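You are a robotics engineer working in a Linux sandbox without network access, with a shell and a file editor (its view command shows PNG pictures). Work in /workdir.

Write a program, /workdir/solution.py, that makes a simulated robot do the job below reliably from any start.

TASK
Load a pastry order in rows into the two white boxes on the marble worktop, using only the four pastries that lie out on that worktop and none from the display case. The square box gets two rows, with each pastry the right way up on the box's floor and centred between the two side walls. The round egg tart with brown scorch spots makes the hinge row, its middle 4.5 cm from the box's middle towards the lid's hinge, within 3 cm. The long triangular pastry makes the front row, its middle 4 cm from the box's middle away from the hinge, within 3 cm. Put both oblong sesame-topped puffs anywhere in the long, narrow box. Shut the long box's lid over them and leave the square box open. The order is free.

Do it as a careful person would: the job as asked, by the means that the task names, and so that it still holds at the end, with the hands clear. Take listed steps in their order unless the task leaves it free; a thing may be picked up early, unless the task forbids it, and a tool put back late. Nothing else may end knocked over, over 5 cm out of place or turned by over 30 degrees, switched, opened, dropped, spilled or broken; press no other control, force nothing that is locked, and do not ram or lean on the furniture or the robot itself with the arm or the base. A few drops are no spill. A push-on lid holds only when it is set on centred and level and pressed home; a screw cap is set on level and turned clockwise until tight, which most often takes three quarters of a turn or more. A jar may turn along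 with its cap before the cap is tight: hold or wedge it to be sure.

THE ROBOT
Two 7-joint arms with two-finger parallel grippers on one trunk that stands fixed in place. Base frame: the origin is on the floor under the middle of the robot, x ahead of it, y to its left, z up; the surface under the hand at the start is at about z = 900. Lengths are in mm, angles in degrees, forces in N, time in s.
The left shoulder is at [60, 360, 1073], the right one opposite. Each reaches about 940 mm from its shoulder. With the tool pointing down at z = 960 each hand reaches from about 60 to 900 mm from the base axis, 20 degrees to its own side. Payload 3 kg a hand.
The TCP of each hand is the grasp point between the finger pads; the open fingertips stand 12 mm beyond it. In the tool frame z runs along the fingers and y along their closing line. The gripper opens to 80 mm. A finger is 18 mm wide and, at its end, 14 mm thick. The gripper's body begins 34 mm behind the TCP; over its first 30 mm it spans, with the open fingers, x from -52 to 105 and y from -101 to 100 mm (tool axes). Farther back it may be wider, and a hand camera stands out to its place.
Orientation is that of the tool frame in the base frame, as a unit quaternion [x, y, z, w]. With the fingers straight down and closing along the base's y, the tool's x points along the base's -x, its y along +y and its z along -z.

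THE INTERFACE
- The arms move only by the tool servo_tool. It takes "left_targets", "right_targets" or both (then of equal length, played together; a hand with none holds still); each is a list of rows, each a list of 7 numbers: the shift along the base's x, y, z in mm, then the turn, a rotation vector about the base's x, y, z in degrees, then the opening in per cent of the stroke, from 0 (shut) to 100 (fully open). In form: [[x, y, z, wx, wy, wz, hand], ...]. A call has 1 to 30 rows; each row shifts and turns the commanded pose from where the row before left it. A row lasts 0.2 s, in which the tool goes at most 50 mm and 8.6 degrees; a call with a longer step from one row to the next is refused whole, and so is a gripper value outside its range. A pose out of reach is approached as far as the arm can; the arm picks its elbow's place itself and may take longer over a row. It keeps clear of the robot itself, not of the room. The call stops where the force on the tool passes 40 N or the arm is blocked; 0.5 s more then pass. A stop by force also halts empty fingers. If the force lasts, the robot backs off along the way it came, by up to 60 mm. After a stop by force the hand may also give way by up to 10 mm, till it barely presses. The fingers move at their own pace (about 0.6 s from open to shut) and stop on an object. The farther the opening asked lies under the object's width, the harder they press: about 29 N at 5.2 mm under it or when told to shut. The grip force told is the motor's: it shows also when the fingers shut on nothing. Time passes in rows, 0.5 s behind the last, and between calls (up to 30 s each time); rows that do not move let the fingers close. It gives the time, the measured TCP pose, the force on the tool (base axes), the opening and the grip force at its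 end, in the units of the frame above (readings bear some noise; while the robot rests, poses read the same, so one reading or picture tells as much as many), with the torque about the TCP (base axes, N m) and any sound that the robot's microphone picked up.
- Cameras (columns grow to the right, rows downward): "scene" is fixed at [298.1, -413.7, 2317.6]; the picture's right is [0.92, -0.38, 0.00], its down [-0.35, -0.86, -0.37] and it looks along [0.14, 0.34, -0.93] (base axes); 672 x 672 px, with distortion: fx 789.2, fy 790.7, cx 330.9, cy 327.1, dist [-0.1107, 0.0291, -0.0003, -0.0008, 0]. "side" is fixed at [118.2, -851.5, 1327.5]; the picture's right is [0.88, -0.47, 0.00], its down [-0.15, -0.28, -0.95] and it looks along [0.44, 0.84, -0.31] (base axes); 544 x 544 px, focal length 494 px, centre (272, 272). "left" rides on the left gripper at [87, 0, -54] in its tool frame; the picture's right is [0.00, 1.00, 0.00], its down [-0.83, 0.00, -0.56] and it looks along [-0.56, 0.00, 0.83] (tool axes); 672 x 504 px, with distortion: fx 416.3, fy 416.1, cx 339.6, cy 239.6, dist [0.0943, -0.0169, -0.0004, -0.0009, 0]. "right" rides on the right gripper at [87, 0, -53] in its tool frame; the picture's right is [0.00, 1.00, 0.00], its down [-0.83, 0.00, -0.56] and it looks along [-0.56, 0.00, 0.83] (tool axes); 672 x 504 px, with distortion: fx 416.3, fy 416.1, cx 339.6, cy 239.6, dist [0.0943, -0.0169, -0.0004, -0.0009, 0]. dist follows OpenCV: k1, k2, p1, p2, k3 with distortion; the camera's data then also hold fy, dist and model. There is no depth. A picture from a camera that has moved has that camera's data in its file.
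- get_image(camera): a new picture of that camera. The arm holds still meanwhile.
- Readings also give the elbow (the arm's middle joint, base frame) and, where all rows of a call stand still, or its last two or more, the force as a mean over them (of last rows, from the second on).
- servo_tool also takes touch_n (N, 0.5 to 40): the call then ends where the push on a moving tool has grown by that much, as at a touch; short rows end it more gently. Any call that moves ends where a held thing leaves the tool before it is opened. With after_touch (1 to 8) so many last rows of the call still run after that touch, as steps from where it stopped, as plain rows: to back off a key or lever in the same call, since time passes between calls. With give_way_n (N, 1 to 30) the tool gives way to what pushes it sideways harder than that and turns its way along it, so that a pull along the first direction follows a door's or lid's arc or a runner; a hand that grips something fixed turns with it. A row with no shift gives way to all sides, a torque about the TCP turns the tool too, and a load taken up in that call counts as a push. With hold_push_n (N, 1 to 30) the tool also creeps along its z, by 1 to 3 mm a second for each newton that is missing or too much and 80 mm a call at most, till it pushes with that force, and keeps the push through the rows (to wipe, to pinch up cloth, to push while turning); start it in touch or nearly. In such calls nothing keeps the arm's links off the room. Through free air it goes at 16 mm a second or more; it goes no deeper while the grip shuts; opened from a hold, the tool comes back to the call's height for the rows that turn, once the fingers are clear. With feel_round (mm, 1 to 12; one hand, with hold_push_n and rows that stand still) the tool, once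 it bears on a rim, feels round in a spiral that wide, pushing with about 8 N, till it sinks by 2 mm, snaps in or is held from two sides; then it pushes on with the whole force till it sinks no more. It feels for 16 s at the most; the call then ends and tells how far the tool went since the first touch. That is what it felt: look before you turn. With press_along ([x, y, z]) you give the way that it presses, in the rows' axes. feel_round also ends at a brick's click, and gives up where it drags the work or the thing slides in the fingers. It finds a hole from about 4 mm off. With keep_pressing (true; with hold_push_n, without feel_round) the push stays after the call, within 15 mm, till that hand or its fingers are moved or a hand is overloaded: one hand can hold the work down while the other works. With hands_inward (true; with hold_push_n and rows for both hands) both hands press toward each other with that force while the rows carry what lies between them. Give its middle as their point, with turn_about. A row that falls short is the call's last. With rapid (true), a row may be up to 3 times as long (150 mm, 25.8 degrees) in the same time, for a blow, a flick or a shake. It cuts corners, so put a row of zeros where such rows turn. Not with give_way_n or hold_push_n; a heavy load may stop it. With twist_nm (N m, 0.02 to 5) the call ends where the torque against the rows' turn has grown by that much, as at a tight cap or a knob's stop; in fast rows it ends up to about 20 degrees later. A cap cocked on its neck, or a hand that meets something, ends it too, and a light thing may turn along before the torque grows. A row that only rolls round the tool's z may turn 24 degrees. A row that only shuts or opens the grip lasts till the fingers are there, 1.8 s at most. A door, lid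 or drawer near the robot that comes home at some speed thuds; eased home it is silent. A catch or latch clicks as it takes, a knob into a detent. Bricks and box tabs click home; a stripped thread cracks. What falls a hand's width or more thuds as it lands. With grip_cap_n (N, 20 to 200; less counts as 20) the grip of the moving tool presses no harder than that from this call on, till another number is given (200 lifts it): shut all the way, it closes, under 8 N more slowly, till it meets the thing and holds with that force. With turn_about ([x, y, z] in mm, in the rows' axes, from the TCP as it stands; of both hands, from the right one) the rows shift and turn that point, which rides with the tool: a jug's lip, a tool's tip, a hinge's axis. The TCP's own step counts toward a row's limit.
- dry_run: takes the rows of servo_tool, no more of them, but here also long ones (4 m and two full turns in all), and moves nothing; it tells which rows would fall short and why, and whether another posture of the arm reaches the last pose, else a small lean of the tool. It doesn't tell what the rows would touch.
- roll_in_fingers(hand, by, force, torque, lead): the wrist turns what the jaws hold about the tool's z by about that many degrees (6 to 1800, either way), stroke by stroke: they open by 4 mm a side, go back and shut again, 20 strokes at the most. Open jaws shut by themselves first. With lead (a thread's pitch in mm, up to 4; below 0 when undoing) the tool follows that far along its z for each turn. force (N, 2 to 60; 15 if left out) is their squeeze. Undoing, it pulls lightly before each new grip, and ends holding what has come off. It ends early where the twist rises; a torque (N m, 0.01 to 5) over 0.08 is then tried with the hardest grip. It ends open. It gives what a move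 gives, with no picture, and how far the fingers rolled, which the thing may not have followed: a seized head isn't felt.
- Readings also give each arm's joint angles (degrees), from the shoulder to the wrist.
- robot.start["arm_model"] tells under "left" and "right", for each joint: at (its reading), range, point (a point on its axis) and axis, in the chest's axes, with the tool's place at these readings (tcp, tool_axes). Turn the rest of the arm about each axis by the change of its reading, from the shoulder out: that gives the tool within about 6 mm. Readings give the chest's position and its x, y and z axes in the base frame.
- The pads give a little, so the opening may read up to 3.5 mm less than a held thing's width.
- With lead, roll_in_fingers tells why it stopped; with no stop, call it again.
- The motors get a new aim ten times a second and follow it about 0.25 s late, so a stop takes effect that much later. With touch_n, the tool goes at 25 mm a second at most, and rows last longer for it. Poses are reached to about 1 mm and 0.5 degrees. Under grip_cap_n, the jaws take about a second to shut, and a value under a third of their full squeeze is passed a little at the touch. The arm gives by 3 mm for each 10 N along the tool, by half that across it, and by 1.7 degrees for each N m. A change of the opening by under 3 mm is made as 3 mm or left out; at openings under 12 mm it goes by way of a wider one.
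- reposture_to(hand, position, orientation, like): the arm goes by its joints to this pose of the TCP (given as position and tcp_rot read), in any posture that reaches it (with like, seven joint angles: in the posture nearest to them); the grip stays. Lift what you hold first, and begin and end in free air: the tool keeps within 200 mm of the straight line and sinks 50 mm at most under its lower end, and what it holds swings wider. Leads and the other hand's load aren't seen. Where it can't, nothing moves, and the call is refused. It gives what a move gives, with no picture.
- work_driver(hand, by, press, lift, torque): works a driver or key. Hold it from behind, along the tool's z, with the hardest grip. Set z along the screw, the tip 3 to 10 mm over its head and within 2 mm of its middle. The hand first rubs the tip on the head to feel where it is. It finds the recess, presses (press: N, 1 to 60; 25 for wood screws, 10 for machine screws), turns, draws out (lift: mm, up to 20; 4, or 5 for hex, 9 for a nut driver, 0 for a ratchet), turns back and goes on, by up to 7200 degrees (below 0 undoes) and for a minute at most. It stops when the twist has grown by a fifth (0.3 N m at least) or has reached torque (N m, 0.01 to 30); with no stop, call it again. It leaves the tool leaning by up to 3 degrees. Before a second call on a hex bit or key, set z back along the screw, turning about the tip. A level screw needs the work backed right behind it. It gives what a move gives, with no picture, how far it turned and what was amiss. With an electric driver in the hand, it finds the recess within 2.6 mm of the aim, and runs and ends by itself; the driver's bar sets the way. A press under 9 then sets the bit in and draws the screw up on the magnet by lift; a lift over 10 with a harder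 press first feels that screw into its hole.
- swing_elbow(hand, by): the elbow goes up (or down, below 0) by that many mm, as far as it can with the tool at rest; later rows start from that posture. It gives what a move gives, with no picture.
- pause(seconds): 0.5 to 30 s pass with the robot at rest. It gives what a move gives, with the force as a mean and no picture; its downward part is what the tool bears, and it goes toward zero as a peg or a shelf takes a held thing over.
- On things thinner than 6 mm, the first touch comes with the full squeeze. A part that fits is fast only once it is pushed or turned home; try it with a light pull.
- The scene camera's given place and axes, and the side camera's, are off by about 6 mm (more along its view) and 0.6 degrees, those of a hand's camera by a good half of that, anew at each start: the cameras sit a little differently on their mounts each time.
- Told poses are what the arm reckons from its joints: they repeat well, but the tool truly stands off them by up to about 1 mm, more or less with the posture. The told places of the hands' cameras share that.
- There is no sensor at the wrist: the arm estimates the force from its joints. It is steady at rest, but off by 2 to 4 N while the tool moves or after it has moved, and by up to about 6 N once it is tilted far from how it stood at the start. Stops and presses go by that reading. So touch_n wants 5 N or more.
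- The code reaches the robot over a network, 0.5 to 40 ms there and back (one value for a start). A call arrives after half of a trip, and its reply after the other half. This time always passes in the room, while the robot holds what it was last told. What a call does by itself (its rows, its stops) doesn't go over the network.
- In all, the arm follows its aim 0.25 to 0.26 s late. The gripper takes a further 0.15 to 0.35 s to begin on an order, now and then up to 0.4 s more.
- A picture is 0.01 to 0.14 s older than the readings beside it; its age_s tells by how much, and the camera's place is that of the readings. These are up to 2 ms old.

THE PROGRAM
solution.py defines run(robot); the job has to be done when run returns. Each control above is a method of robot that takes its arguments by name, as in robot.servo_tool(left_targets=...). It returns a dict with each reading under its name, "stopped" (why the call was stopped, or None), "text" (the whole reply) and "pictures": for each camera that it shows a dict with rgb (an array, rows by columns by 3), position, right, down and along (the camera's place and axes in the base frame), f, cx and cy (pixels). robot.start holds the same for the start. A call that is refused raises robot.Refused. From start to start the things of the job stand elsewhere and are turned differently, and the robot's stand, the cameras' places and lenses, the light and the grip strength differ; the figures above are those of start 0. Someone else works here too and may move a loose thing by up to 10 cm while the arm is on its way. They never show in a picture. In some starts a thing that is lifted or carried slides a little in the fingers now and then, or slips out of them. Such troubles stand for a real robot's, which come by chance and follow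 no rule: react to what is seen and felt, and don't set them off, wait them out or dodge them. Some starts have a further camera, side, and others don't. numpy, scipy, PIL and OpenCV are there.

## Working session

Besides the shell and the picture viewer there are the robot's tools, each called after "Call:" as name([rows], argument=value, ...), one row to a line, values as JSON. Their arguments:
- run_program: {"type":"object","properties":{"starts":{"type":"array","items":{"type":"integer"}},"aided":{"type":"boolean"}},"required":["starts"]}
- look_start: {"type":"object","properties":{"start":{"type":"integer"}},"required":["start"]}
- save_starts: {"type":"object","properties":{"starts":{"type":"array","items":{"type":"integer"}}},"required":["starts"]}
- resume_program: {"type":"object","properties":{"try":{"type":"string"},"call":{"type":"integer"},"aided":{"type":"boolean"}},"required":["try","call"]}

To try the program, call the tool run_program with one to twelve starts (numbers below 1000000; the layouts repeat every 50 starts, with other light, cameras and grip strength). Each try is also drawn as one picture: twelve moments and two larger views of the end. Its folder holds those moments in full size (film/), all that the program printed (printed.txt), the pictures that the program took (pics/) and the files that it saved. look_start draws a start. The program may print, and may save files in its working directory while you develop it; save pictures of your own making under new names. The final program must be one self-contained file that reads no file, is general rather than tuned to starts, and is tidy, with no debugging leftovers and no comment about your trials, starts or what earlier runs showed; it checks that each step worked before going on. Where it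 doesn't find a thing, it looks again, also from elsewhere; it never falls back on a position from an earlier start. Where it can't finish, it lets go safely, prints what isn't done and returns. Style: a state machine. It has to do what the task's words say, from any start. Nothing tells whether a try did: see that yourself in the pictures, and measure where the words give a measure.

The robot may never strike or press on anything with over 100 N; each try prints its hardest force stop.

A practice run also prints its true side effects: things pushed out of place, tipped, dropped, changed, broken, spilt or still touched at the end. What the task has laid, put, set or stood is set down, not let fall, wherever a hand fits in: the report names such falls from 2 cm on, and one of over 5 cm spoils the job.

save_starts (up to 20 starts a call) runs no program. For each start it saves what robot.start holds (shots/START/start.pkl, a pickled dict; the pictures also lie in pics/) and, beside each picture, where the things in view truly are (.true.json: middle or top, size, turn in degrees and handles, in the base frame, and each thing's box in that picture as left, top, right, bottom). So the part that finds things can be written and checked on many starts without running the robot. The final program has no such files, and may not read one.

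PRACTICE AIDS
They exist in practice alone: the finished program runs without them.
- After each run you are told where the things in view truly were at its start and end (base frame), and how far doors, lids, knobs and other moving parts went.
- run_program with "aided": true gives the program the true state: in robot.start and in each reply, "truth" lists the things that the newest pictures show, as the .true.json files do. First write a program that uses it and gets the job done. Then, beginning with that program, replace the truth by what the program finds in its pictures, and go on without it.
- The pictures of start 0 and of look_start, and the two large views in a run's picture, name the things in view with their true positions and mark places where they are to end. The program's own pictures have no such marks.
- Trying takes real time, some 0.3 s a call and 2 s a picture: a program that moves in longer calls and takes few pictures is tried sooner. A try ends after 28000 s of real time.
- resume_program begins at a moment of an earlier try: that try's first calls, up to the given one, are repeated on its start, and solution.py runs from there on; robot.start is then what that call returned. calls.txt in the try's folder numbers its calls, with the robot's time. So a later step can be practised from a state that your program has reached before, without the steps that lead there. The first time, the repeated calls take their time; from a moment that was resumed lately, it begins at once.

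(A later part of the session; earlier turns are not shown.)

```bash
cd /workdir && wc -l src/*.py && cat src/g_job.py
```

```text
  114 src/a_base.py
  192 src/b_view.py
  158 src/c_box.py
  160 src/d_pastry.py
  273 src/e_arm.py
  458 src/f_plan.py
  478 src/g_job.py
 1833 total
def plan_stroke(arms, box, tips, slack, alongs, obstacles):
    """An arm and the poses in which its fingertips, side by side along the hinge, pass points in a box's frame."""
    options = []
    for arm, along, turn, lean in itertools.product(arms, alongs, (90, -90), (0, -15, 15, 30)):
        first = arm.wound(np.r_[box.at(along, 0), box.place[2] + turn, lean * turn / 90, 0])
        poses = np.array([np.r_[tip, first[3:]] for tip in placed(np.add(tips, [along, 0, 0]), box.place)])
        cost = tightness((arm.clearance(poses, STROKE_GAP, obstacles) + slack).min()) + abs(along) / 20 + abs(lean) / 10
        options.append((cost + arm.winding(first) ** 2 + norm(first[:3] - arm.shoulder) / 500, arm, poses))
    cost, arm, poses = min(options, key=lambda option: option[0])
    if cost == np.inf:
        raise Trouble(f"no room for a hand at the {box.name}")
    return arm, poses


def plan_shutting(top, arms):
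    """The stroke that sweeps the long box's lid down from behind."""
    box = top.long
    sweep = [(box.lid, 16, 45), (box.lid, 16, 0)] + [(angle, 1.5, 0) for angle in np.linspace(box.lid, 0, 11)]
    tips = [box.hinge + np.array([0, -LID_LEVER, off]) @ spin((1, 0, 0), angle) + [0, 8, 10 + rise] for angle, off, rise in sweep]
    return plan_stroke(arms, box, tips, [-4] * (len(tips) - 2) + [8, 8], (0, -25, 25, -55, 55), top.obstacles(box))


def plan_drawing(top, arms):
    """The stroke that draws the square box forward by the inside of its front wall."""
    tips = [(0, y - top.square.half_depth, z) for y, z in ((20, 110), (20, 50), (11 - DRAW, 50), (20 - DRAW, 50))]
    return plan_stroke(arms, top.square, tips, [0, 0, 12, 12], (0,), top.obstacles())


# ---------------------------------------------------------------- the job

ORDER = (SESAME, SESAME, TRIANGLE, TART)
ROWS = {TART: 45.0, TRIANGLE: -42.0}
LID_LEVER, LID_SHUT, DRAW, STROKE_GAP = 88.0, 4, 33.0, 34.0
EASY, AWKWARD = 16, 24


class State(Enum):
    SURVEY = auto()
    MEASURE = auto()
    CHOOSE = auto()
    MAKE_ROOM = auto()
    APPROACH = auto()
    GRIP = auto()
    SLIDE = auto()
    CARRY = auto()
    SET_DOWN = auto()
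    PUT_BACK = auto()
    RELEASE = auto()
    LOCATE = auto()
    SHUT = auto()
    SEE_LID = auto()
    CHECK = auto()
    RECOVER = auto()
    FINISH = auto()
    END = auto()


PATIENCE = {State.SURVEY: 5, State.CHOOSE: 50, State.CHECK: 4, State.RECOVER: 8}


class Job:
    """The state machine. Each state is a method that does one step, checks it and names the next state."""

    def __init__(self, robot):
        self.robot, self.top = robot, Worktop()
        self.arms = [Arm(robot, hand) for hand in HANDS]
        self.views, self.trail, self.visits = [], [], Counter()
        self.move = self.load = self.failed = None
        self.box_in_doubt = False

    def run(self):
        state = State.SURVEY
        while state is not State.END:
            self.visits[state] += 1
            if self.visits[state] > PATIENCE.get(state, math.inf):
                state = State.FINISH
            try:
                state = getattr(self, state.name.lower())()
            except Exception as trouble:  # Whatever went wrong, the hands must still let go and come clear.
                print(f"{state.name}: {trouble}")
                self.failed, state = state, State.END if state is State.FINISH else State.RECOVER

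    # ------------------------------------------------------------ moving

    def park(self, arm):
        if norm(arm.aim - arm.lookout(45)) > 20:
            if self.top.pastries:
                self.travel(arm, arm.lookout(45), alone=False)
            else:
                arm.swing(arm.lookout(45))

    def travel(self, arm, goal, alone=True):
        for other in self.arms:
            if alone and other is not arm:
                self.park(other)
        obstacles = self.top.obstacles()
        for pose in self.top.route(arm, arm.aim, goal, obstacles)[1:]:
            arm.glide(pose, obstacles)

    def carrying_stops(self):
        """The poses at which a lifted pastry is looked at on its way; one comes just short of each box wall."""
        move = self.move
        start, goal = way_out(move.pick.pose)[2], way_out(move.put.pose, move.boxed)[2]
        way = between(self.top.route(move.pick.arm, start, goal, self.top.obstacles(move.pastry), self.load), 170, 90)
        stops = [shifted(move.pick.pose, 16 * UP), start]
        for leg in zip(way, way[1:]):
            poses = between(leg, 8, 90)
            near = np.any([box.covers(poses[:, :3], 55) for box in self.top.boxes], axis=0)
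            stops += [pose for pose in poses[:-1][near[1:] > near[:-1]] if norm(pose - leg[0]) > 30] + [leg[1]]
        return stops

    def bring(self, pose):
        """Take the held pastry to a pose: exactly straight when low, and by the joints in free air."""
        arm = self.move.pick.arm
        if min(arm.aim[2], pose[2]) < TABLE + 65:
            arm.go(pose, GENTLE * 1.5)
        else:
            arm.glide(pose, self.top.obstacles(self.move.pastry), self.load)

    def stroke(self, arm, poses, touch):
        """Pass the fingertips through poses, easing into the last, and rise. Tells whether nothing stopped them."""
        self.travel(arm, poses[0])
        arm.jaws(STROKE_GAP)
        stopped = any(arm.follow(pose, speed, touch) for pose, speed in zip(poses[1:], [GENTLE] * (len(poses) - 2) + [8]))
        arm.go(way_out(arm.aim)[1], BRISK)
        return not stopped

    def withdraw(self):
        """Set down what is held right where the hand is, and take both hands up out of the way."""
        if self.load:
            arm, self.load = self.move.pick.arm, None
            with suppress(self.robot.Refused):
                arm.lower(at_height(arm.aim, self.move.pick.pose[2] + FLOOR), GENTLE)
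                arm.jaws(self.move.grip.release)
            self.move.pastry.expect(np.r_[arm.tcp[:2], self.move.pastry.place[2]])
        for arm in self.arms:
            with suppress(Trouble, self.robot.Refused):
                if arm.tcp[2] < TABLE + 65:
                    arm.jaws(min(arm.asked + 10, OPEN))
                    arm.follow(way_out(arm.aim)[2], GENTLE, 2 * TOUCH)
                self.park(arm)

    def setback(self, state):
        """Note that the move failed, so that the next plan prefers another hold."""
        self.move.pastry.failures.append(self.move.pick)
        return state

    # ------------------------------------------------------------ looking

    def inspect(self, points, distances, views, lowest=TABLE):
        arm, pose = self.top.viewpoint(self.arms, points, distances, views, lowest)
        self.travel(arm, pose)
        arm.jaws(OPEN)
        return arm.look()

    def go_round(self, box, distances, lowest=TABLE):
        views = []
< truncated lines 219-245 >
... for s in silhouettes(view, self.top.boxes) for form in pastry.forms]
        fits = [fit for fit in fits if fit[1] > (least if fit[3] is pastry.form else 0.6)
                and all(math.dist(fit[0][:2], other[:2]) > 30 for other in others)]
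        if fits:
            place, _, weight, pastry.form = max(fits, key=lambda fit: fit[1] + 0.15 * (fit[3] is pastry.form))
            pastry.see(place, weight)
        return bool(fits)

    def glimpse(self, pastry, view):
        """Whether a view that shows too little of the pastry's outline at least has it where it should be."""
        skin = pastry.skin
        shown = view.shows(view.free, skin) & ~self.top.hides(skin, view.eye)
        return (shown & view.shows(view.baked, skin)).mean() > max(0.68 * shown.mean(), 0.1)

    def take_stock(self):
        """Find the pastries and the clutter in the views; what lies under the shut lid stays as it is."""
        covered = [p for p in self.top.pastries if self.lid_is_shut() and p.shape is SESAME]
        found = find_pastries(self.views, self.top.boxes, ORDER[len(covered):])
        for pastry, known in itertools.product(found, self.top.pastries):
            if norm(pastry.foot - known.foot) < 30:
                pastry.failures = known.failures
        self.top.pastries = covered + found
        self.top.chart(self.views)

    def holds_well(self, view):
        return self.move.pick.arm.holds() and self.load.track(view, self.top) and self.load.steady

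    # ------------------------------------------------------------ progress

    def box_for(self, pastry):
        return self.top.long if pastry.shape is SESAME else self.top.square

    def inside(self, pastry):
        return self.box_for(pastry).covers(pastry.foot, -15)

    def packed(self, pastry, within=None):
        if pastry.shape is SESAME:
            return self.inside(pastry)
        off = math.dist(pastry.place[:2], self.top.square.at(0, ROWS[pastry.shape])[:2])
        return off < (within or (18 if pastry.shape is TART else 11)) and not pastry.misturned

    def lid_is_shut(self):
        return self.top.long.lid <= LID_SHUT

    def plan(self, pastries):
        """The next move for any of some pastries of one kind, or None."""
        planners, moves = [Planner(self.top, self.arms, pastry) for pastry in pastries], []
        for planner in planners:
            if self.inside(planner.pastry) and (nudge := planner.nudge(self.top.square.at(0, ROWS[planner.shape]))):
                return nudge
        for way in (Planner.direct, Planner.staging):
            if all(move.cost > EASY for move in moves):
                moves += filter(None, map(way, planners))
        return min(moves, key=lambda move: move.cost, default=None)

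    def room_would_help(self, pastries):
        """Whether the square box can be drawn forward, and that makes an awkward or impossible move easier."""
        box, place, cost = self.top.square, self.top.square.place, self.move.cost if self.move else np.inf
        if not pastries or cost < AWKWARD or self.visits[State.MAKE_ROOM]:
            return False
        around = self.top.obstacles(box)
        around = around[~box.covers(around, 1)]
        self.top.move_box(box, box.forward(DRAW))
        move = not box.covers(around, 8).any() and self.top.supports(box.place, 60) and self.plan(pastries)
        self.top.move_box(box, place)
        return bool(move) and move.cost < cost - 6

    # ------------------------------------------------------------ states

    def survey(self):
        """Look over the whole worktop from high up with both hands' cameras."""
        views, turn = {}, 7 * (self.visits[State.SURVEY] - 1)
        for arm in self.arms:
            self.park(arm)
            arm.jaws(OPEN)
        for arm in self.arms:
            views[arm] = arm.pan([arm.lookout(angle + turn) for angle in (-35, -5, 25, 55, 80 - turn)])
            if not arm.mount.any():
                arm.mount[0] = camera_shift(views[arm][:3])
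        places = np.array([p.place[:2] for p in find_pastries(sum(views.values(), []), (), ORDER) + self.top.pastries])
        if len(places) == 0:
            raise Trouble("no pastry in sight")
        for arm in self.arms:
            poses = [arm.lookout(angle + turn, from_behind=True) for angle in (-35, -10, 15, 40, 65)]
            views[arm] += arm.pan([pose for pose in poses if norm(places - pose[:2]).min() < 300])
            arm.mount[1] += camera_turn(views[arm])
        self.views = sum(views.values(), [])
        for i, box in enumerate(self.top.boxes[:1 if self.lid_is_shut() else 2]):
            place, _ = box.search(self.views, places.min(0) - 250, places.max(0) + 350, self.top.boxes[:i])
            if place is None:
                raise Trouble(f"the {box.name} is not in sight")
            box.place = place
        self.take_stock()
        return State.MEASURE

    def measure(self):
        """Take a closer look at the open boxes, and count the pastries."""
        for box in self.top.boxes[:1 if self.lid_is_shut() else 2]:
            self.views += self.measure_box(box, (300, 380), lowest=TABLE + 250)
        self.take_stock()
        self.views = []
        return State.CHOOSE if len(self.top.pastries) == len(ORDER) or self.visits[State.SURVEY] > 2 else State.SURVEY

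    def choose(self):
        """Plan the next step: the puffs, the lid over them, the front row, and then the hinge row."""
        puffs = sum(pastry.shape is SESAME and self.packed(pastry) for pastry in self.top.pastries)
        if puffs == ORDER.count(SESAME) and not self.lid_is_shut() and self.visits[State.SHUT] < 3:
            return State.SHUT
        for shape in dict.fromkeys(ORDER):
            pastries = [p for p in self.top.pastries
                        if p.shape is shape and not self.packed(p) and not p.misturned and len(p.failures) < 12]
            self.move = self.plan(pastries)
            if self.room_would_help(pastries):
                return State.MAKE_ROOM
            if self.move:
                return State.APPROACH
        return State.CHECK

    def make_room(self):
        """Draw the square box forward a little, so that its lid overhangs less of what is behind it."""
        box = self.top.square
        if self.stroke(*plan_drawing(self.top, self.arms), TOUCH + 3):
            self.top.move_box(box, box.forward(DRAW))
        self.measure_box(box, (260, 320))
        return State.CHOOSE

    def approach(self):
        """Come down over the pastry in stages, each time looking whether it is where the hand is going."""
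        move, arm, stage = self.move, self.move.pick.arm, 2
        planner = Planner(self.top, self.arms, move.pastry)
        self.travel(arm, way_out(move.pick.pose)[stage])
        arm.jaws(move.grip.wide)
        for _ in range(8):
            before, view = move.pick.pose, arm.look()
            seen = self.sight(move.pastry, view, *((110, 0.35) if stage == 2 else (20, 0.22))) or self.glimpse(move.pastry, view)
            pick = seen and planner.pick(arm, move.grip, move.pick.hold, near=before)
            if not pick or norm(pick.pose - before) > (25 if stage == 2 else 8):
                arm.go(way_out(before)[2], BRISK)
                return self.setback(State.CHOOSE if seen else State.LOCATE)
            move.pick = pick
            stage -= norm(pick.pose - before) < 3 * stage
            arm.go(way_out(pick.pose)[max(stage, 1)], BRISK)
            if stage == 0:
                return State.GRIP if move.grip.means is Means.LIFT else State.SLIDE
        raise Trouble(f"the {move.pastry.shape.name} does not stay in one place")

    def grip(self):
        """Centre the pastry between the fingers, take hold of it and note how it looks there."""
        move, arm, pastry = self.move, self.move.pick.arm, self.move.pastry
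        if not arm.lower(move.pick.pose, GENTLE):
            return self.setback(State.RELEASE)
        arm.jaws(move.grip.snug)
        seated = arm.wedge(move.grip.holding + pastry.oversize - 6 * (pastry.form is SESAME_ON_EDGE))
        if not seated or arm.pinch() < 0.6:
            pastry.oversize = np.clip(pastry.oversize + (-2 if seated else 1), -6, 3)
            return self.setback(State.RELEASE)
        across = heading(arm.pose[3] + 90)
        foot = np.r_[pastry.place[:2], floor_at(pastry.place, self.top.boxes)]
        self.load = Load(pastry.form, foot + across * ((arm.tcp - foot) @ across), pastry.place[2], arm.look())
        self.trail = [move.pick.pose]
        return State.CARRY

    def slide(self):
        """Push the pastry along, or draw it with the fingertips resting lightly on its top."""
        move, arm = self.move, self.move.pick.arm
        if move.grip.means is Means.DRAG:
            touch, ready = 2 * TOUCH, arm.lower(shifted(move.pick.pose, 11 * UP), GENTLE) and arm.bear_down(2.5, 18)
        else:
            touch, ready = TOUCH, arm.lower(move.pick.pose, GENTLE)
        if not ready or not arm.lower(at_height(move.put.pose, arm.aim[2]), GENTLE, touch):
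            return self.setback(State.RELEASE)
        move.pastry.expect(move.put.place)
        if move.grip.means is Means.PUSH:
            arm.go(shifted(arm.aim, -move.grip.run_up(move.put.place)), GENTLE)
        return State.RELEASE

    def carry(self):
        """Lift the pastry and take it to over its new place, seeing on the way that it comes along."""
        move, arm = self.move, self.move.pick.arm
        for i, pose in enumerate(self.carrying_stops()):
            if i > 0:
                if not self.holds_well(arm.look()):
                    return State.PUT_BACK
                self.trail.insert(0, arm.aim)
            move.pastry.expect(move.place_under((arm.aim + pose) / 2))
            self.bring(pose)
        return State.SET_DOWN

    def set_down(self):
        """Lower the pastry in two stages, allowing for where the box stands and how the fingers hold it now."""
        move, arm, box = self.move, self.move.pick.arm, self.box_for(self.move.pastry)
        move.pastry.expect(move.put.place)
        for rise in (30, 0):
            view = arm.look()
            if not self.holds_well(view):
                return State.PUT_BACK
            # One close view may show too little of a box; it is doubted only until it has been measured anew.
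            moved = rise and move.boxed and not self.confirm_box(box, view, 0.16) and not move.pastry.failures
            pose = self.load.pose_for(move.pastry.place, floor_at(move.put.place, self.top.boxes), move.put.pose)
            self.trail.insert(0, arm.aim)
            arm.go(at_height(pose, arm.aim[2]), GENTLE)
            if moved or not arm.lower(shifted(pose, rise * UP), GENTLE):
                self.box_in_doubt = move.boxed
                return State.PUT_BACK
        return State.RELEASE

    def put_back(self):
        """Set down a pastry that cannot go on: close by if there is room, else back along the way it came."""
        move, arm = self.move, self.move.pick.arm
        planner, way = Planner(self.top, self.arms, move.pastry), []
        while arm.holds():
            if not way and len(self.trail) > 2 and not self.box_in_doubt:
                way = planner.landing(move, self.load)
            poses = way or self.trail
            pose = poses.pop(0)
            move.pastry.expect(move.place_under((arm.aim + pose) / 2))
            if not poses:
                arm.lower(shifted(pose, 3 * UP), GENTLE / 2)
                break
            self.bring(pose)
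        move.pastry.oversize -= 0.6 * (move.pastry.oversize > -2)
        return self.setback(State.RELEASE)

    def release(self):
        """Open the fingers and rise clear of the pastry."""
        move, arm = self.move, self.move.pick.arm
        arm.jaws(move.grip.release)
        self.load = None
        if arm.tcp[2] < TABLE + 65:
            for pose in way_out(arm.aim, self.inside(move.pastry))[1:]:
                arm.go(pose, BRISK)
        return State.LOCATE

    def locate(self):
        """See where the pastry lies now, from up to three sides, and whether its box has stayed put."""
        pastry, box, views = self.move.pastry, self.box_for(self.move.pastry), []
        if self.box_in_doubt:
            self.box_in_doubt = False
            self.measure_box(box, (260, 320))
        for distances in ((200, 260), (300, 380), (300, 380)):
            views.append(self.inspect(pastry.skin, distances, views))
            if self.inside(pastry) and len(views) == 1 and not self.confirm_box(box, views[0]):
                self.measure_box(box, (260, 320))
            if self.sight(pastry, views[-1], 130):
                stuck = self.move.grip.means is Means.DRAG and math.dist(pastry.place[:2], self.move.pick.place[:2]) < 10
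                return self.setback(State.CHOOSE) if stuck else State.CHOOSE
        return State.SURVEY

    def shut(self):
        """Sweep the long box's lid down with the fingertips."""
        box = self.top.long
        if self.visits[State.SHUT] == 1:
            box.lid = box.raised_lid(self.measure_box(box, (220, 280)), self.top.others(box))
        self.stroke(*plan_shutting(self.top, self.arms), TOUCH + 3 * self.visits[State.SHUT])
        return State.SEE_LID

    def see_lid(self):
        """See from three sides how far down the long box's lid has gone."""
        box = self.top.long
        views = self.go_round(box, (220, 280))
        angle = box.lowered_lid(views)
        box.lid = box.raised_lid(views, self.top.others(box)) if angle is None else angle
        return State.CHOOSE

    def check(self):
        """Measure both rows in the square box once more."""
        rows = [p for p in self.top.pastries if p.shape in ROWS and self.packed(p)]
        views = self.measure_box(self.top.square, (260, 320))
        for pastry in rows:
            clearest = sorted(views, key=lambda view: self.top.hides(pastry.skin, view.eye).mean())
            if not any(self.sight(pastry, view, 60) for view in clearest):
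                return State.SURVEY
        return State.FINISH if all(map(self.packed, rows)) else State.CHOOSE

    def recover(self):
        """After a fault, put back what is held, clear the hands and look at everything afresh."""
        if self.load and self.failed is not State.PUT_BACK:
            return State.PUT_BACK
        self.withdraw()
        if self.failed in (State.SHUT, State.SEE_LID) and self.visits[State.SEE_LID] < 4:
            return State.SEE_LID
        return self.setback(State.SURVEY) if self.move else State.SURVEY

    def finish(self):
        self.withdraw()
        undone = Counter(ORDER) - Counter(p.shape for p in self.top.pastries if self.packed(p, within=28))
        for shape, count in undone.items():
            print(f"Not done: {count} {shape.name} not in its place.")
        if not self.lid_is_shut():
            print("Not done: the long box's lid is not shut.")
        return State.END


def run(robot):
    Job(robot).run()
```

```bash
cd /workdir && sed -n 145,185p src/g_job.py; cat src/a_base.py src/c_box.py
```

```text
        self.move.pastry.failures.append(self.move.pick)
        return state

    # ------------------------------------------------------------ looking

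    def inspect(self, points, distances, views, lowest=TABLE):
        arm, pose = self.top.viewpoint(self.arms, points, distances, views, lowest)
        self.travel(arm, pose)
        arm.jaws(OPEN)
        return arm.look()

    def go_round(self, box, distances, lowest=TABLE):
        views = []
        for _ in range(3):
            views.append(self.inspect(placed(box.wire(0, 15)[0], box.place), distances, views, lowest))
        return views

    def measure_box(self, box, distances, lowest=TABLE):
        """Update a box's place from new views all round it. Gives the views."""
        views = self.go_round(box, distances, lowest)
        place, rating = box.fit(views, box.place, self.top.others(box))
        if rating < 0.35:
            place, rating = box.search(views, box.place - 250, box.place + 250, self.top.others(box))
        if rating < 0.25:
            raise Trouble(f"the {box.name} is not in sight")
        self.top.move_box(box, place)
        return views

    def confirm_box(self, box, view, least=0.24):
        """Refine a box's place from one close view. Tells whether it stands about where it was thought to."""
        place, rating = box.fit([view], box.place, self.top.others(box), blurs=(2.0, 0.8), pull=0.003)
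        if rating > 0.24:
            self.top.move_box(box, place)
        return rating > least

    def sight(self, pastry, view, within, least=0.35):
        """Update the pastry's place from a view. Tells whether it was there to be seen."""
        others = [p.place for p in self.top.pastries if p is not pastry]
        fits = [(*s.fit(form, pastry.place, within), s.weight, form)
                for s in silhouettes(view, self.top.boxes) for form in pastry.forms]
        fits = [fit for fit in fits if fit[1] > (least if fit[3] is pastry.form else 0.6)
"""Load a pastry order into two boxes and shut the long one.

Lengths are in mm, angles in degrees, forces in N; places are in the robot's base frame.
"""
import itertools
import math
from collections import Counter
from contextlib import suppress
from dataclasses import dataclass
from enum import Enum, auto
from functools import cache, cached_property, lru_cache

import cv2
import numpy as np
from scipy.sparse.csgraph import dijkstra
from scipy.spatial import KDTree
from scipy.spatial.transform import Rotation

HANDS = ("left", "right")
TABLE, FLOOR = 900.0, 4.0
UP = np.array([0.0, 0.0, 1.0])


class Trouble(Exception):
    """A step did not work out."""


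# ---------------------------------------------------------------- geometry

def heading(yaw):
    return np.array([math.cos(math.radians(yaw)), math.sin(math.radians(yaw)), 0.0])


def bearing(vector):
    return math.degrees(math.atan2(vector[1], vector[0]))


def wrap(angle, period=360.0):
    return (angle + period / 2) % period - period / 2


def norm(vectors):
    return np.linalg.norm(vectors, axis=-1)


def spin(axis, angles):
    """Rotation matrices about a unit axis, one for each angle."""
    x, y, z = axis
    k = np.array([[0, -z, y], [z, 0, -x], [-y, x, 0]], float)
    a = np.radians(angles)[..., None, None]
    return np.eye(3) + np.sin(a) * k + (1 - np.cos(a)) * (k @ k)


def placed(points, places):
    """Points of a thing that stands on the worktop, for each of its places (x, y, yaw)."""
    places = np.asarray(places, float)
    origin = places[..., None, :3] * [1, 1, 0] + TABLE * UP
    return points @ spin(UP, -places[..., 2]) + origin


def level_grid(low, high, pitch, z):
    """Rows of points between two corners, at a height over the worktop."""
    xs, ys = np.meshgrid(np.arange(low[0], high[0], pitch), np.arange(low[1], high[1], pitch))
    return np.dstack([xs, ys, np.full(xs.shape, TABLE + z)])


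def dotted(corners, spacing):
    """Evenly spaced points along a polyline, and its direction at each of them."""
    points, directions = [], []
    corners = np.asarray(corners, float)
    for a, b in zip(corners, corners[1:]):
        count = max(1, round(norm(b - a) / spacing))
        points += [a + (b - a) * (i + 0.5) / count for i in range(count)]
        directions += [(b - a) / norm(b - a)] * count
    return np.array(points), np.array(directions)


def best_of(score, rows):
    """The parameter row that a score rates highest."""
    return rows[np.concatenate([score(rows[i:i + 400]) for i in range(0, len(rows), 400)]).argmax()]


def climb(score, start, steps, levels):
    """Local maximum of a score that rates many parameter rows at once, by ever finer steps."""
    best, steps = np.array(start, float), np.array(steps, float)
    moves = np.array(list(itertools.product((0, -1, 1), repeat=len(best))))
    for _ in range(levels):
        for _ in range(12):
            values = score(best + moves * steps)
            winner = int(values.argmax())
            best = best + moves[winner] * steps
            if winner == 0:
                break
        steps /= 2
    return best, float(values[winner])


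def cheapest_path(costs, passable):
    """The nodes of the cheapest path from node 0 to node 1, if any. Legs are tested only as they are needed."""
    passable = cache(passable)
    for _ in range(1200):
        totals, after = dijkstra(costs, indices=1, return_predecessors=True)
        if totals[0] == np.inf:
            break
        path = [0]
        while path[-1] != 1:
            path.append(after[path[-1]])
        blocked = next((leg for leg in sorted(zip(path, path[1:]), key=min) if not passable(*leg)), None)
        if not blocked:
            return path
        costs[blocked] = costs[blocked[::-1]] = np.inf
    return []


# ---------------------------------------------------------------- boxes

class Box:
    """A card box with a hinged lid. In its own frame x runs along the hinge and y towards it."""

    def __init__(self, name, length, depth, height, lid):
        self.name, self.lid = name, lid
        self.half_length, self.half_depth, self.height = length / 2, depth / 2, height
        self.hinge = np.array([0, depth / 2, height + 1.0])
        self.place = None

    def at(self, x, y, z=0.0):
        return placed(np.array([[x, y, z]], float), self.place)[0]

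    def forward(self, distance):
        """The place that lies so far from the box's own towards its front."""
        return np.r_[self.at(0, -distance)[:2], self.place[2]]

    def local(self, points, place=None):
        x, y, yaw = self.place if place is None else place
        return (points - np.array([x, y, TABLE])) @ spin(UP, yaw)

    def panels(self, lid):
        """The four walls, the lid and its tuck flap, each as a corner and two sides."""
        x, y = np.array([self.half_length, 0, 0]), np.array([0, self.half_depth, 0])
        feet = [-x - y, x - y, x + y, y - x, -x - y]
        walls = [(a, b - a, UP * self.height) for a, b in zip(feet, feet[1:])]
        out, inward = np.array([[0, -1, 0], [0, 0, -1]]) @ spin((1, 0, 0), lid)
        wide, narrow, depth = x + [4, 0, 0], x - [5, 0, 0], 2 * self.half_depth
        return walls + [(self.hinge - wide, 2 * wide, out * (depth + 4.5)),
                        (self.hinge - narrow + out * (depth - 3), 2 * narrow, inward * 20)]

    def skin(self, panels):
        """Points all over the panels, closer together along their edges."""
        points = []
        for corner, a, b in panels:
            points += [dotted([corner, corner + b, corner + a + b, corner + a], 6)[0], corner + b, corner + a + b]
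            points += list(dotted([corner, corner + a], 12)[0][:, None] + dotted([0 * b, b], 12)[0])
        return placed(np.vstack(points), self.place)

    def covers(self, points, margin):
        """Which of the points lie over the box's floor, widened by a margin."""
        return (abs(self.local(points)[..., :2]) < np.add([self.half_length, self.half_depth], margin)).all(-1)

    def hides(self, points, eye, place=None, lid=None):
        """Which of the points the box hides from the eye."""
        points, eye = self.local(points, place), self.local(eye, place)
        rays, hidden = eye - points, np.zeros(len(points), bool)
        for corner, a, b in self.panels(self.lid if lid is None else lid):
            normal = np.cross(a, b)
            t = (corner - points) @ normal / (rays @ normal + 1e-9)
            hit = points + rays * t[:, None] - corner
            inside = (abs(hit @ a / (a @ a) - 0.5) < 0.5) & (abs(hit @ b / (b @ b) - 0.5) < 0.5)
            hidden |= inside & (t * norm(rays) > 3) & (t < 1)
        return hidden

    def wire(self, lid, spacing):
        """Points on the box's edges, their directions, and how surely each shows in a picture."""
        lines = []
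        for i, (o, a, b) in enumerate(self.panels(lid)):
            lines += [([o, o + b, o + a + b, o + a], 1.0)] if i > 3 else [([o + b, o + a + b], 1.0), ([o + a, o, o + b], 0.3)]
        parts = [(*dotted(line, spacing), weight) for line, weight in lines]
        return (np.vstack([p for p, _, _ in parts]), np.vstack([d for _, d, _ in parts]),
                np.concatenate([[w] * len(p) for p, _, w in parts]))

    def rater(self, views, place, lid, blur, others):
        """A function that tells, from 0 to 1, how well places near this one match the views."""
        points, ways, weights = self.wire(lid, 5 + 2 * blur)
        world = placed(points, place)
        masks, count = [], 0.04 * len(views) * weights.sum()
        for view in views:
            seen = view.shows(view.free, world) & ~view.shows(view.baked, world)
            for hidden in [self.hides(world, view.eye, place, lid)] + [o.hides(world, view.eye) for o in others]:
                seen &= ~hidden
            count += weights[seen].sum()
            masks.append(seen & view.shows(view.pale, world))

        def rate(places):
            total = np.zeros(len(places))
            for view, seen in zip(views, masks):
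                if seen.any():
                    _, across, along = view.edge(placed(points[seen], places), ways[seen] @ spin(UP, -places[:, 2]), blur)
                    total += edge_worth(across, along) @ weights[seen]
            return total / count
        return rate

    def fit(self, views, near, others=(), blurs=(4.0, 2.0, 0.8), pull=0.0):
        """The best matching place near a given one, which may pull on it, and its rating."""
        place = near
        for blur in blurs:
            rate = self.rater(views, place, self.lid, blur, others)
            place, rating = climb(lambda places: rate(places) - pull * norm((places - near) * [1, 1, 2]) ** 2,
                                  place, np.array([0.8, 0.8, 0.4]) * blur, 3)
        return place, rating

    def raised_lid(self, views, others):
        """The angle at which the edges of the open lid match the views best."""
        return max(range(60, 118, 2), key=lambda lid: self.rater(views, self.place, lid, 2.0, others)(self.place[None])[0])

    def lowered_lid(self, views):
        """The angle at which the views agree on the lid's print, or None if they do not show it."""
        prints = []
        for view in views:
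            red, _, blue = view.tint
            prints.append((soften(red - blue, 6) - soften(red - blue, 18)) * view.free)
        shares = np.array(list(itertools.product(np.linspace(0.03, 0.97, 50), repeat=2)))
        matches = []
        for angle in range(-6, 70):
            corner, *sides = self.panels(angle)[4]
            points = placed(corner + shares @ sides, self.place)
            seen = [sample(image, view.pixel(points)) for image, view in zip(prints, views)]
            matches.append((np.mean([a @ b / (norm(a) * norm(b) + 1) for a, b in itertools.combinations(seen, 2)]), angle))
        match, angle = max(matches)
        return max(angle, 0) if match > 0.4 else None

    def search(self, views, low, high, others=(), pitch=3.0):
        """The best matching place between two corners of the worktop, and its rating."""
        rim = level_grid(low, high, pitch, self.height)
        slopes = [np.array(view.edge(rim, heading(0), 1.5)[1:], np.float32) for view in views]
        crosses = [np.array(view.edge(rim, heading(90), 1.5)[1:], np.float32) for view in views]
        seen = [view.shows(view.free & view.pale, rim) for view in views]
        count = np.sum([view.shows(view.free, rim) for view in views], axis=0, dtype=np.float32) + 0.7

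        def lines(yaw, half_length, half_apart):
            cos, sin, _ = heading(yaw).astype(np.float32)
            worth = sum(edge_worth(*(a * cos + b * sin)) * s for a, b, s in zip(slopes, crosses, seen)) / count
            size = math.ceil(math.hypot(half_length, half_apart) / pitch) + 2
            u, v = np.moveaxis((np.dstack(np.meshgrid(*[np.arange(-size, size + 1)] * 2)) * pitch) @ [[cos, -sin], [sin, cos]], -1, 0)
            kernel = np.float32((abs(u) < half_length) * np.exp(-((abs(v) - half_apart) / 3.5) ** 2))
            return [cv2.filter2D(worth, -1, kernel * half / kernel.sum()) for half in (v > 0, v < 0)]

        peaks, vacant = [], ~np.any([other.covers(rim, self.half_depth - 15) for other in others], axis=0)
        for yaw in range(0, 180, 4):
            sides = lines(yaw, self.half_length, self.half_depth) + lines(yaw + 90, self.half_depth, self.half_length)
            match = np.sqrt(np.maximum(sides, 0)).sum(0) * vacant
            rows, columns = np.nonzero((match == cv2.dilate(match, np.ones((9, 9)))) & (match > 0.6 * match.max()))
            peaks += [(match[r, c], *rim[r, c, :2], yaw) for r, c in zip(rows, columns)]
        starts = []
        for _, *place in sorted(peaks, reverse=True)[:300]:
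            if len(starts) < 12 and all(math.dist(place[:2], s[:2]) > 12 or abs(wrap(place[2] - s[2], 180)) > 9 for s in starts):
                starts.append(place)
        fits = [(np.add(start, [0, 0, turn]), 0.0) for start in starts for turn in (0, 180)]
        for blur in (2.0, 0.8):
            fits = [self.fit(views, place, others, (blur,)) for place, _ in fits]
        return max(fits, key=lambda fit: fit[1], default=(None, 0.0))


def floor_at(place, boxes):
    """The level on which a thing at this place lies."""
    return TABLE + FLOOR * any(box.covers(np.r_[place[:2], TABLE], 0) for box in boxes)


def edge_worth(across, along):
    """From 0 to 1: how much a change in brightness looks like an edge along the expected line."""
    step = np.maximum(abs(across) - 1.5 * abs(along) - 0.01, 0)
    return step / (step + 0.08)
```

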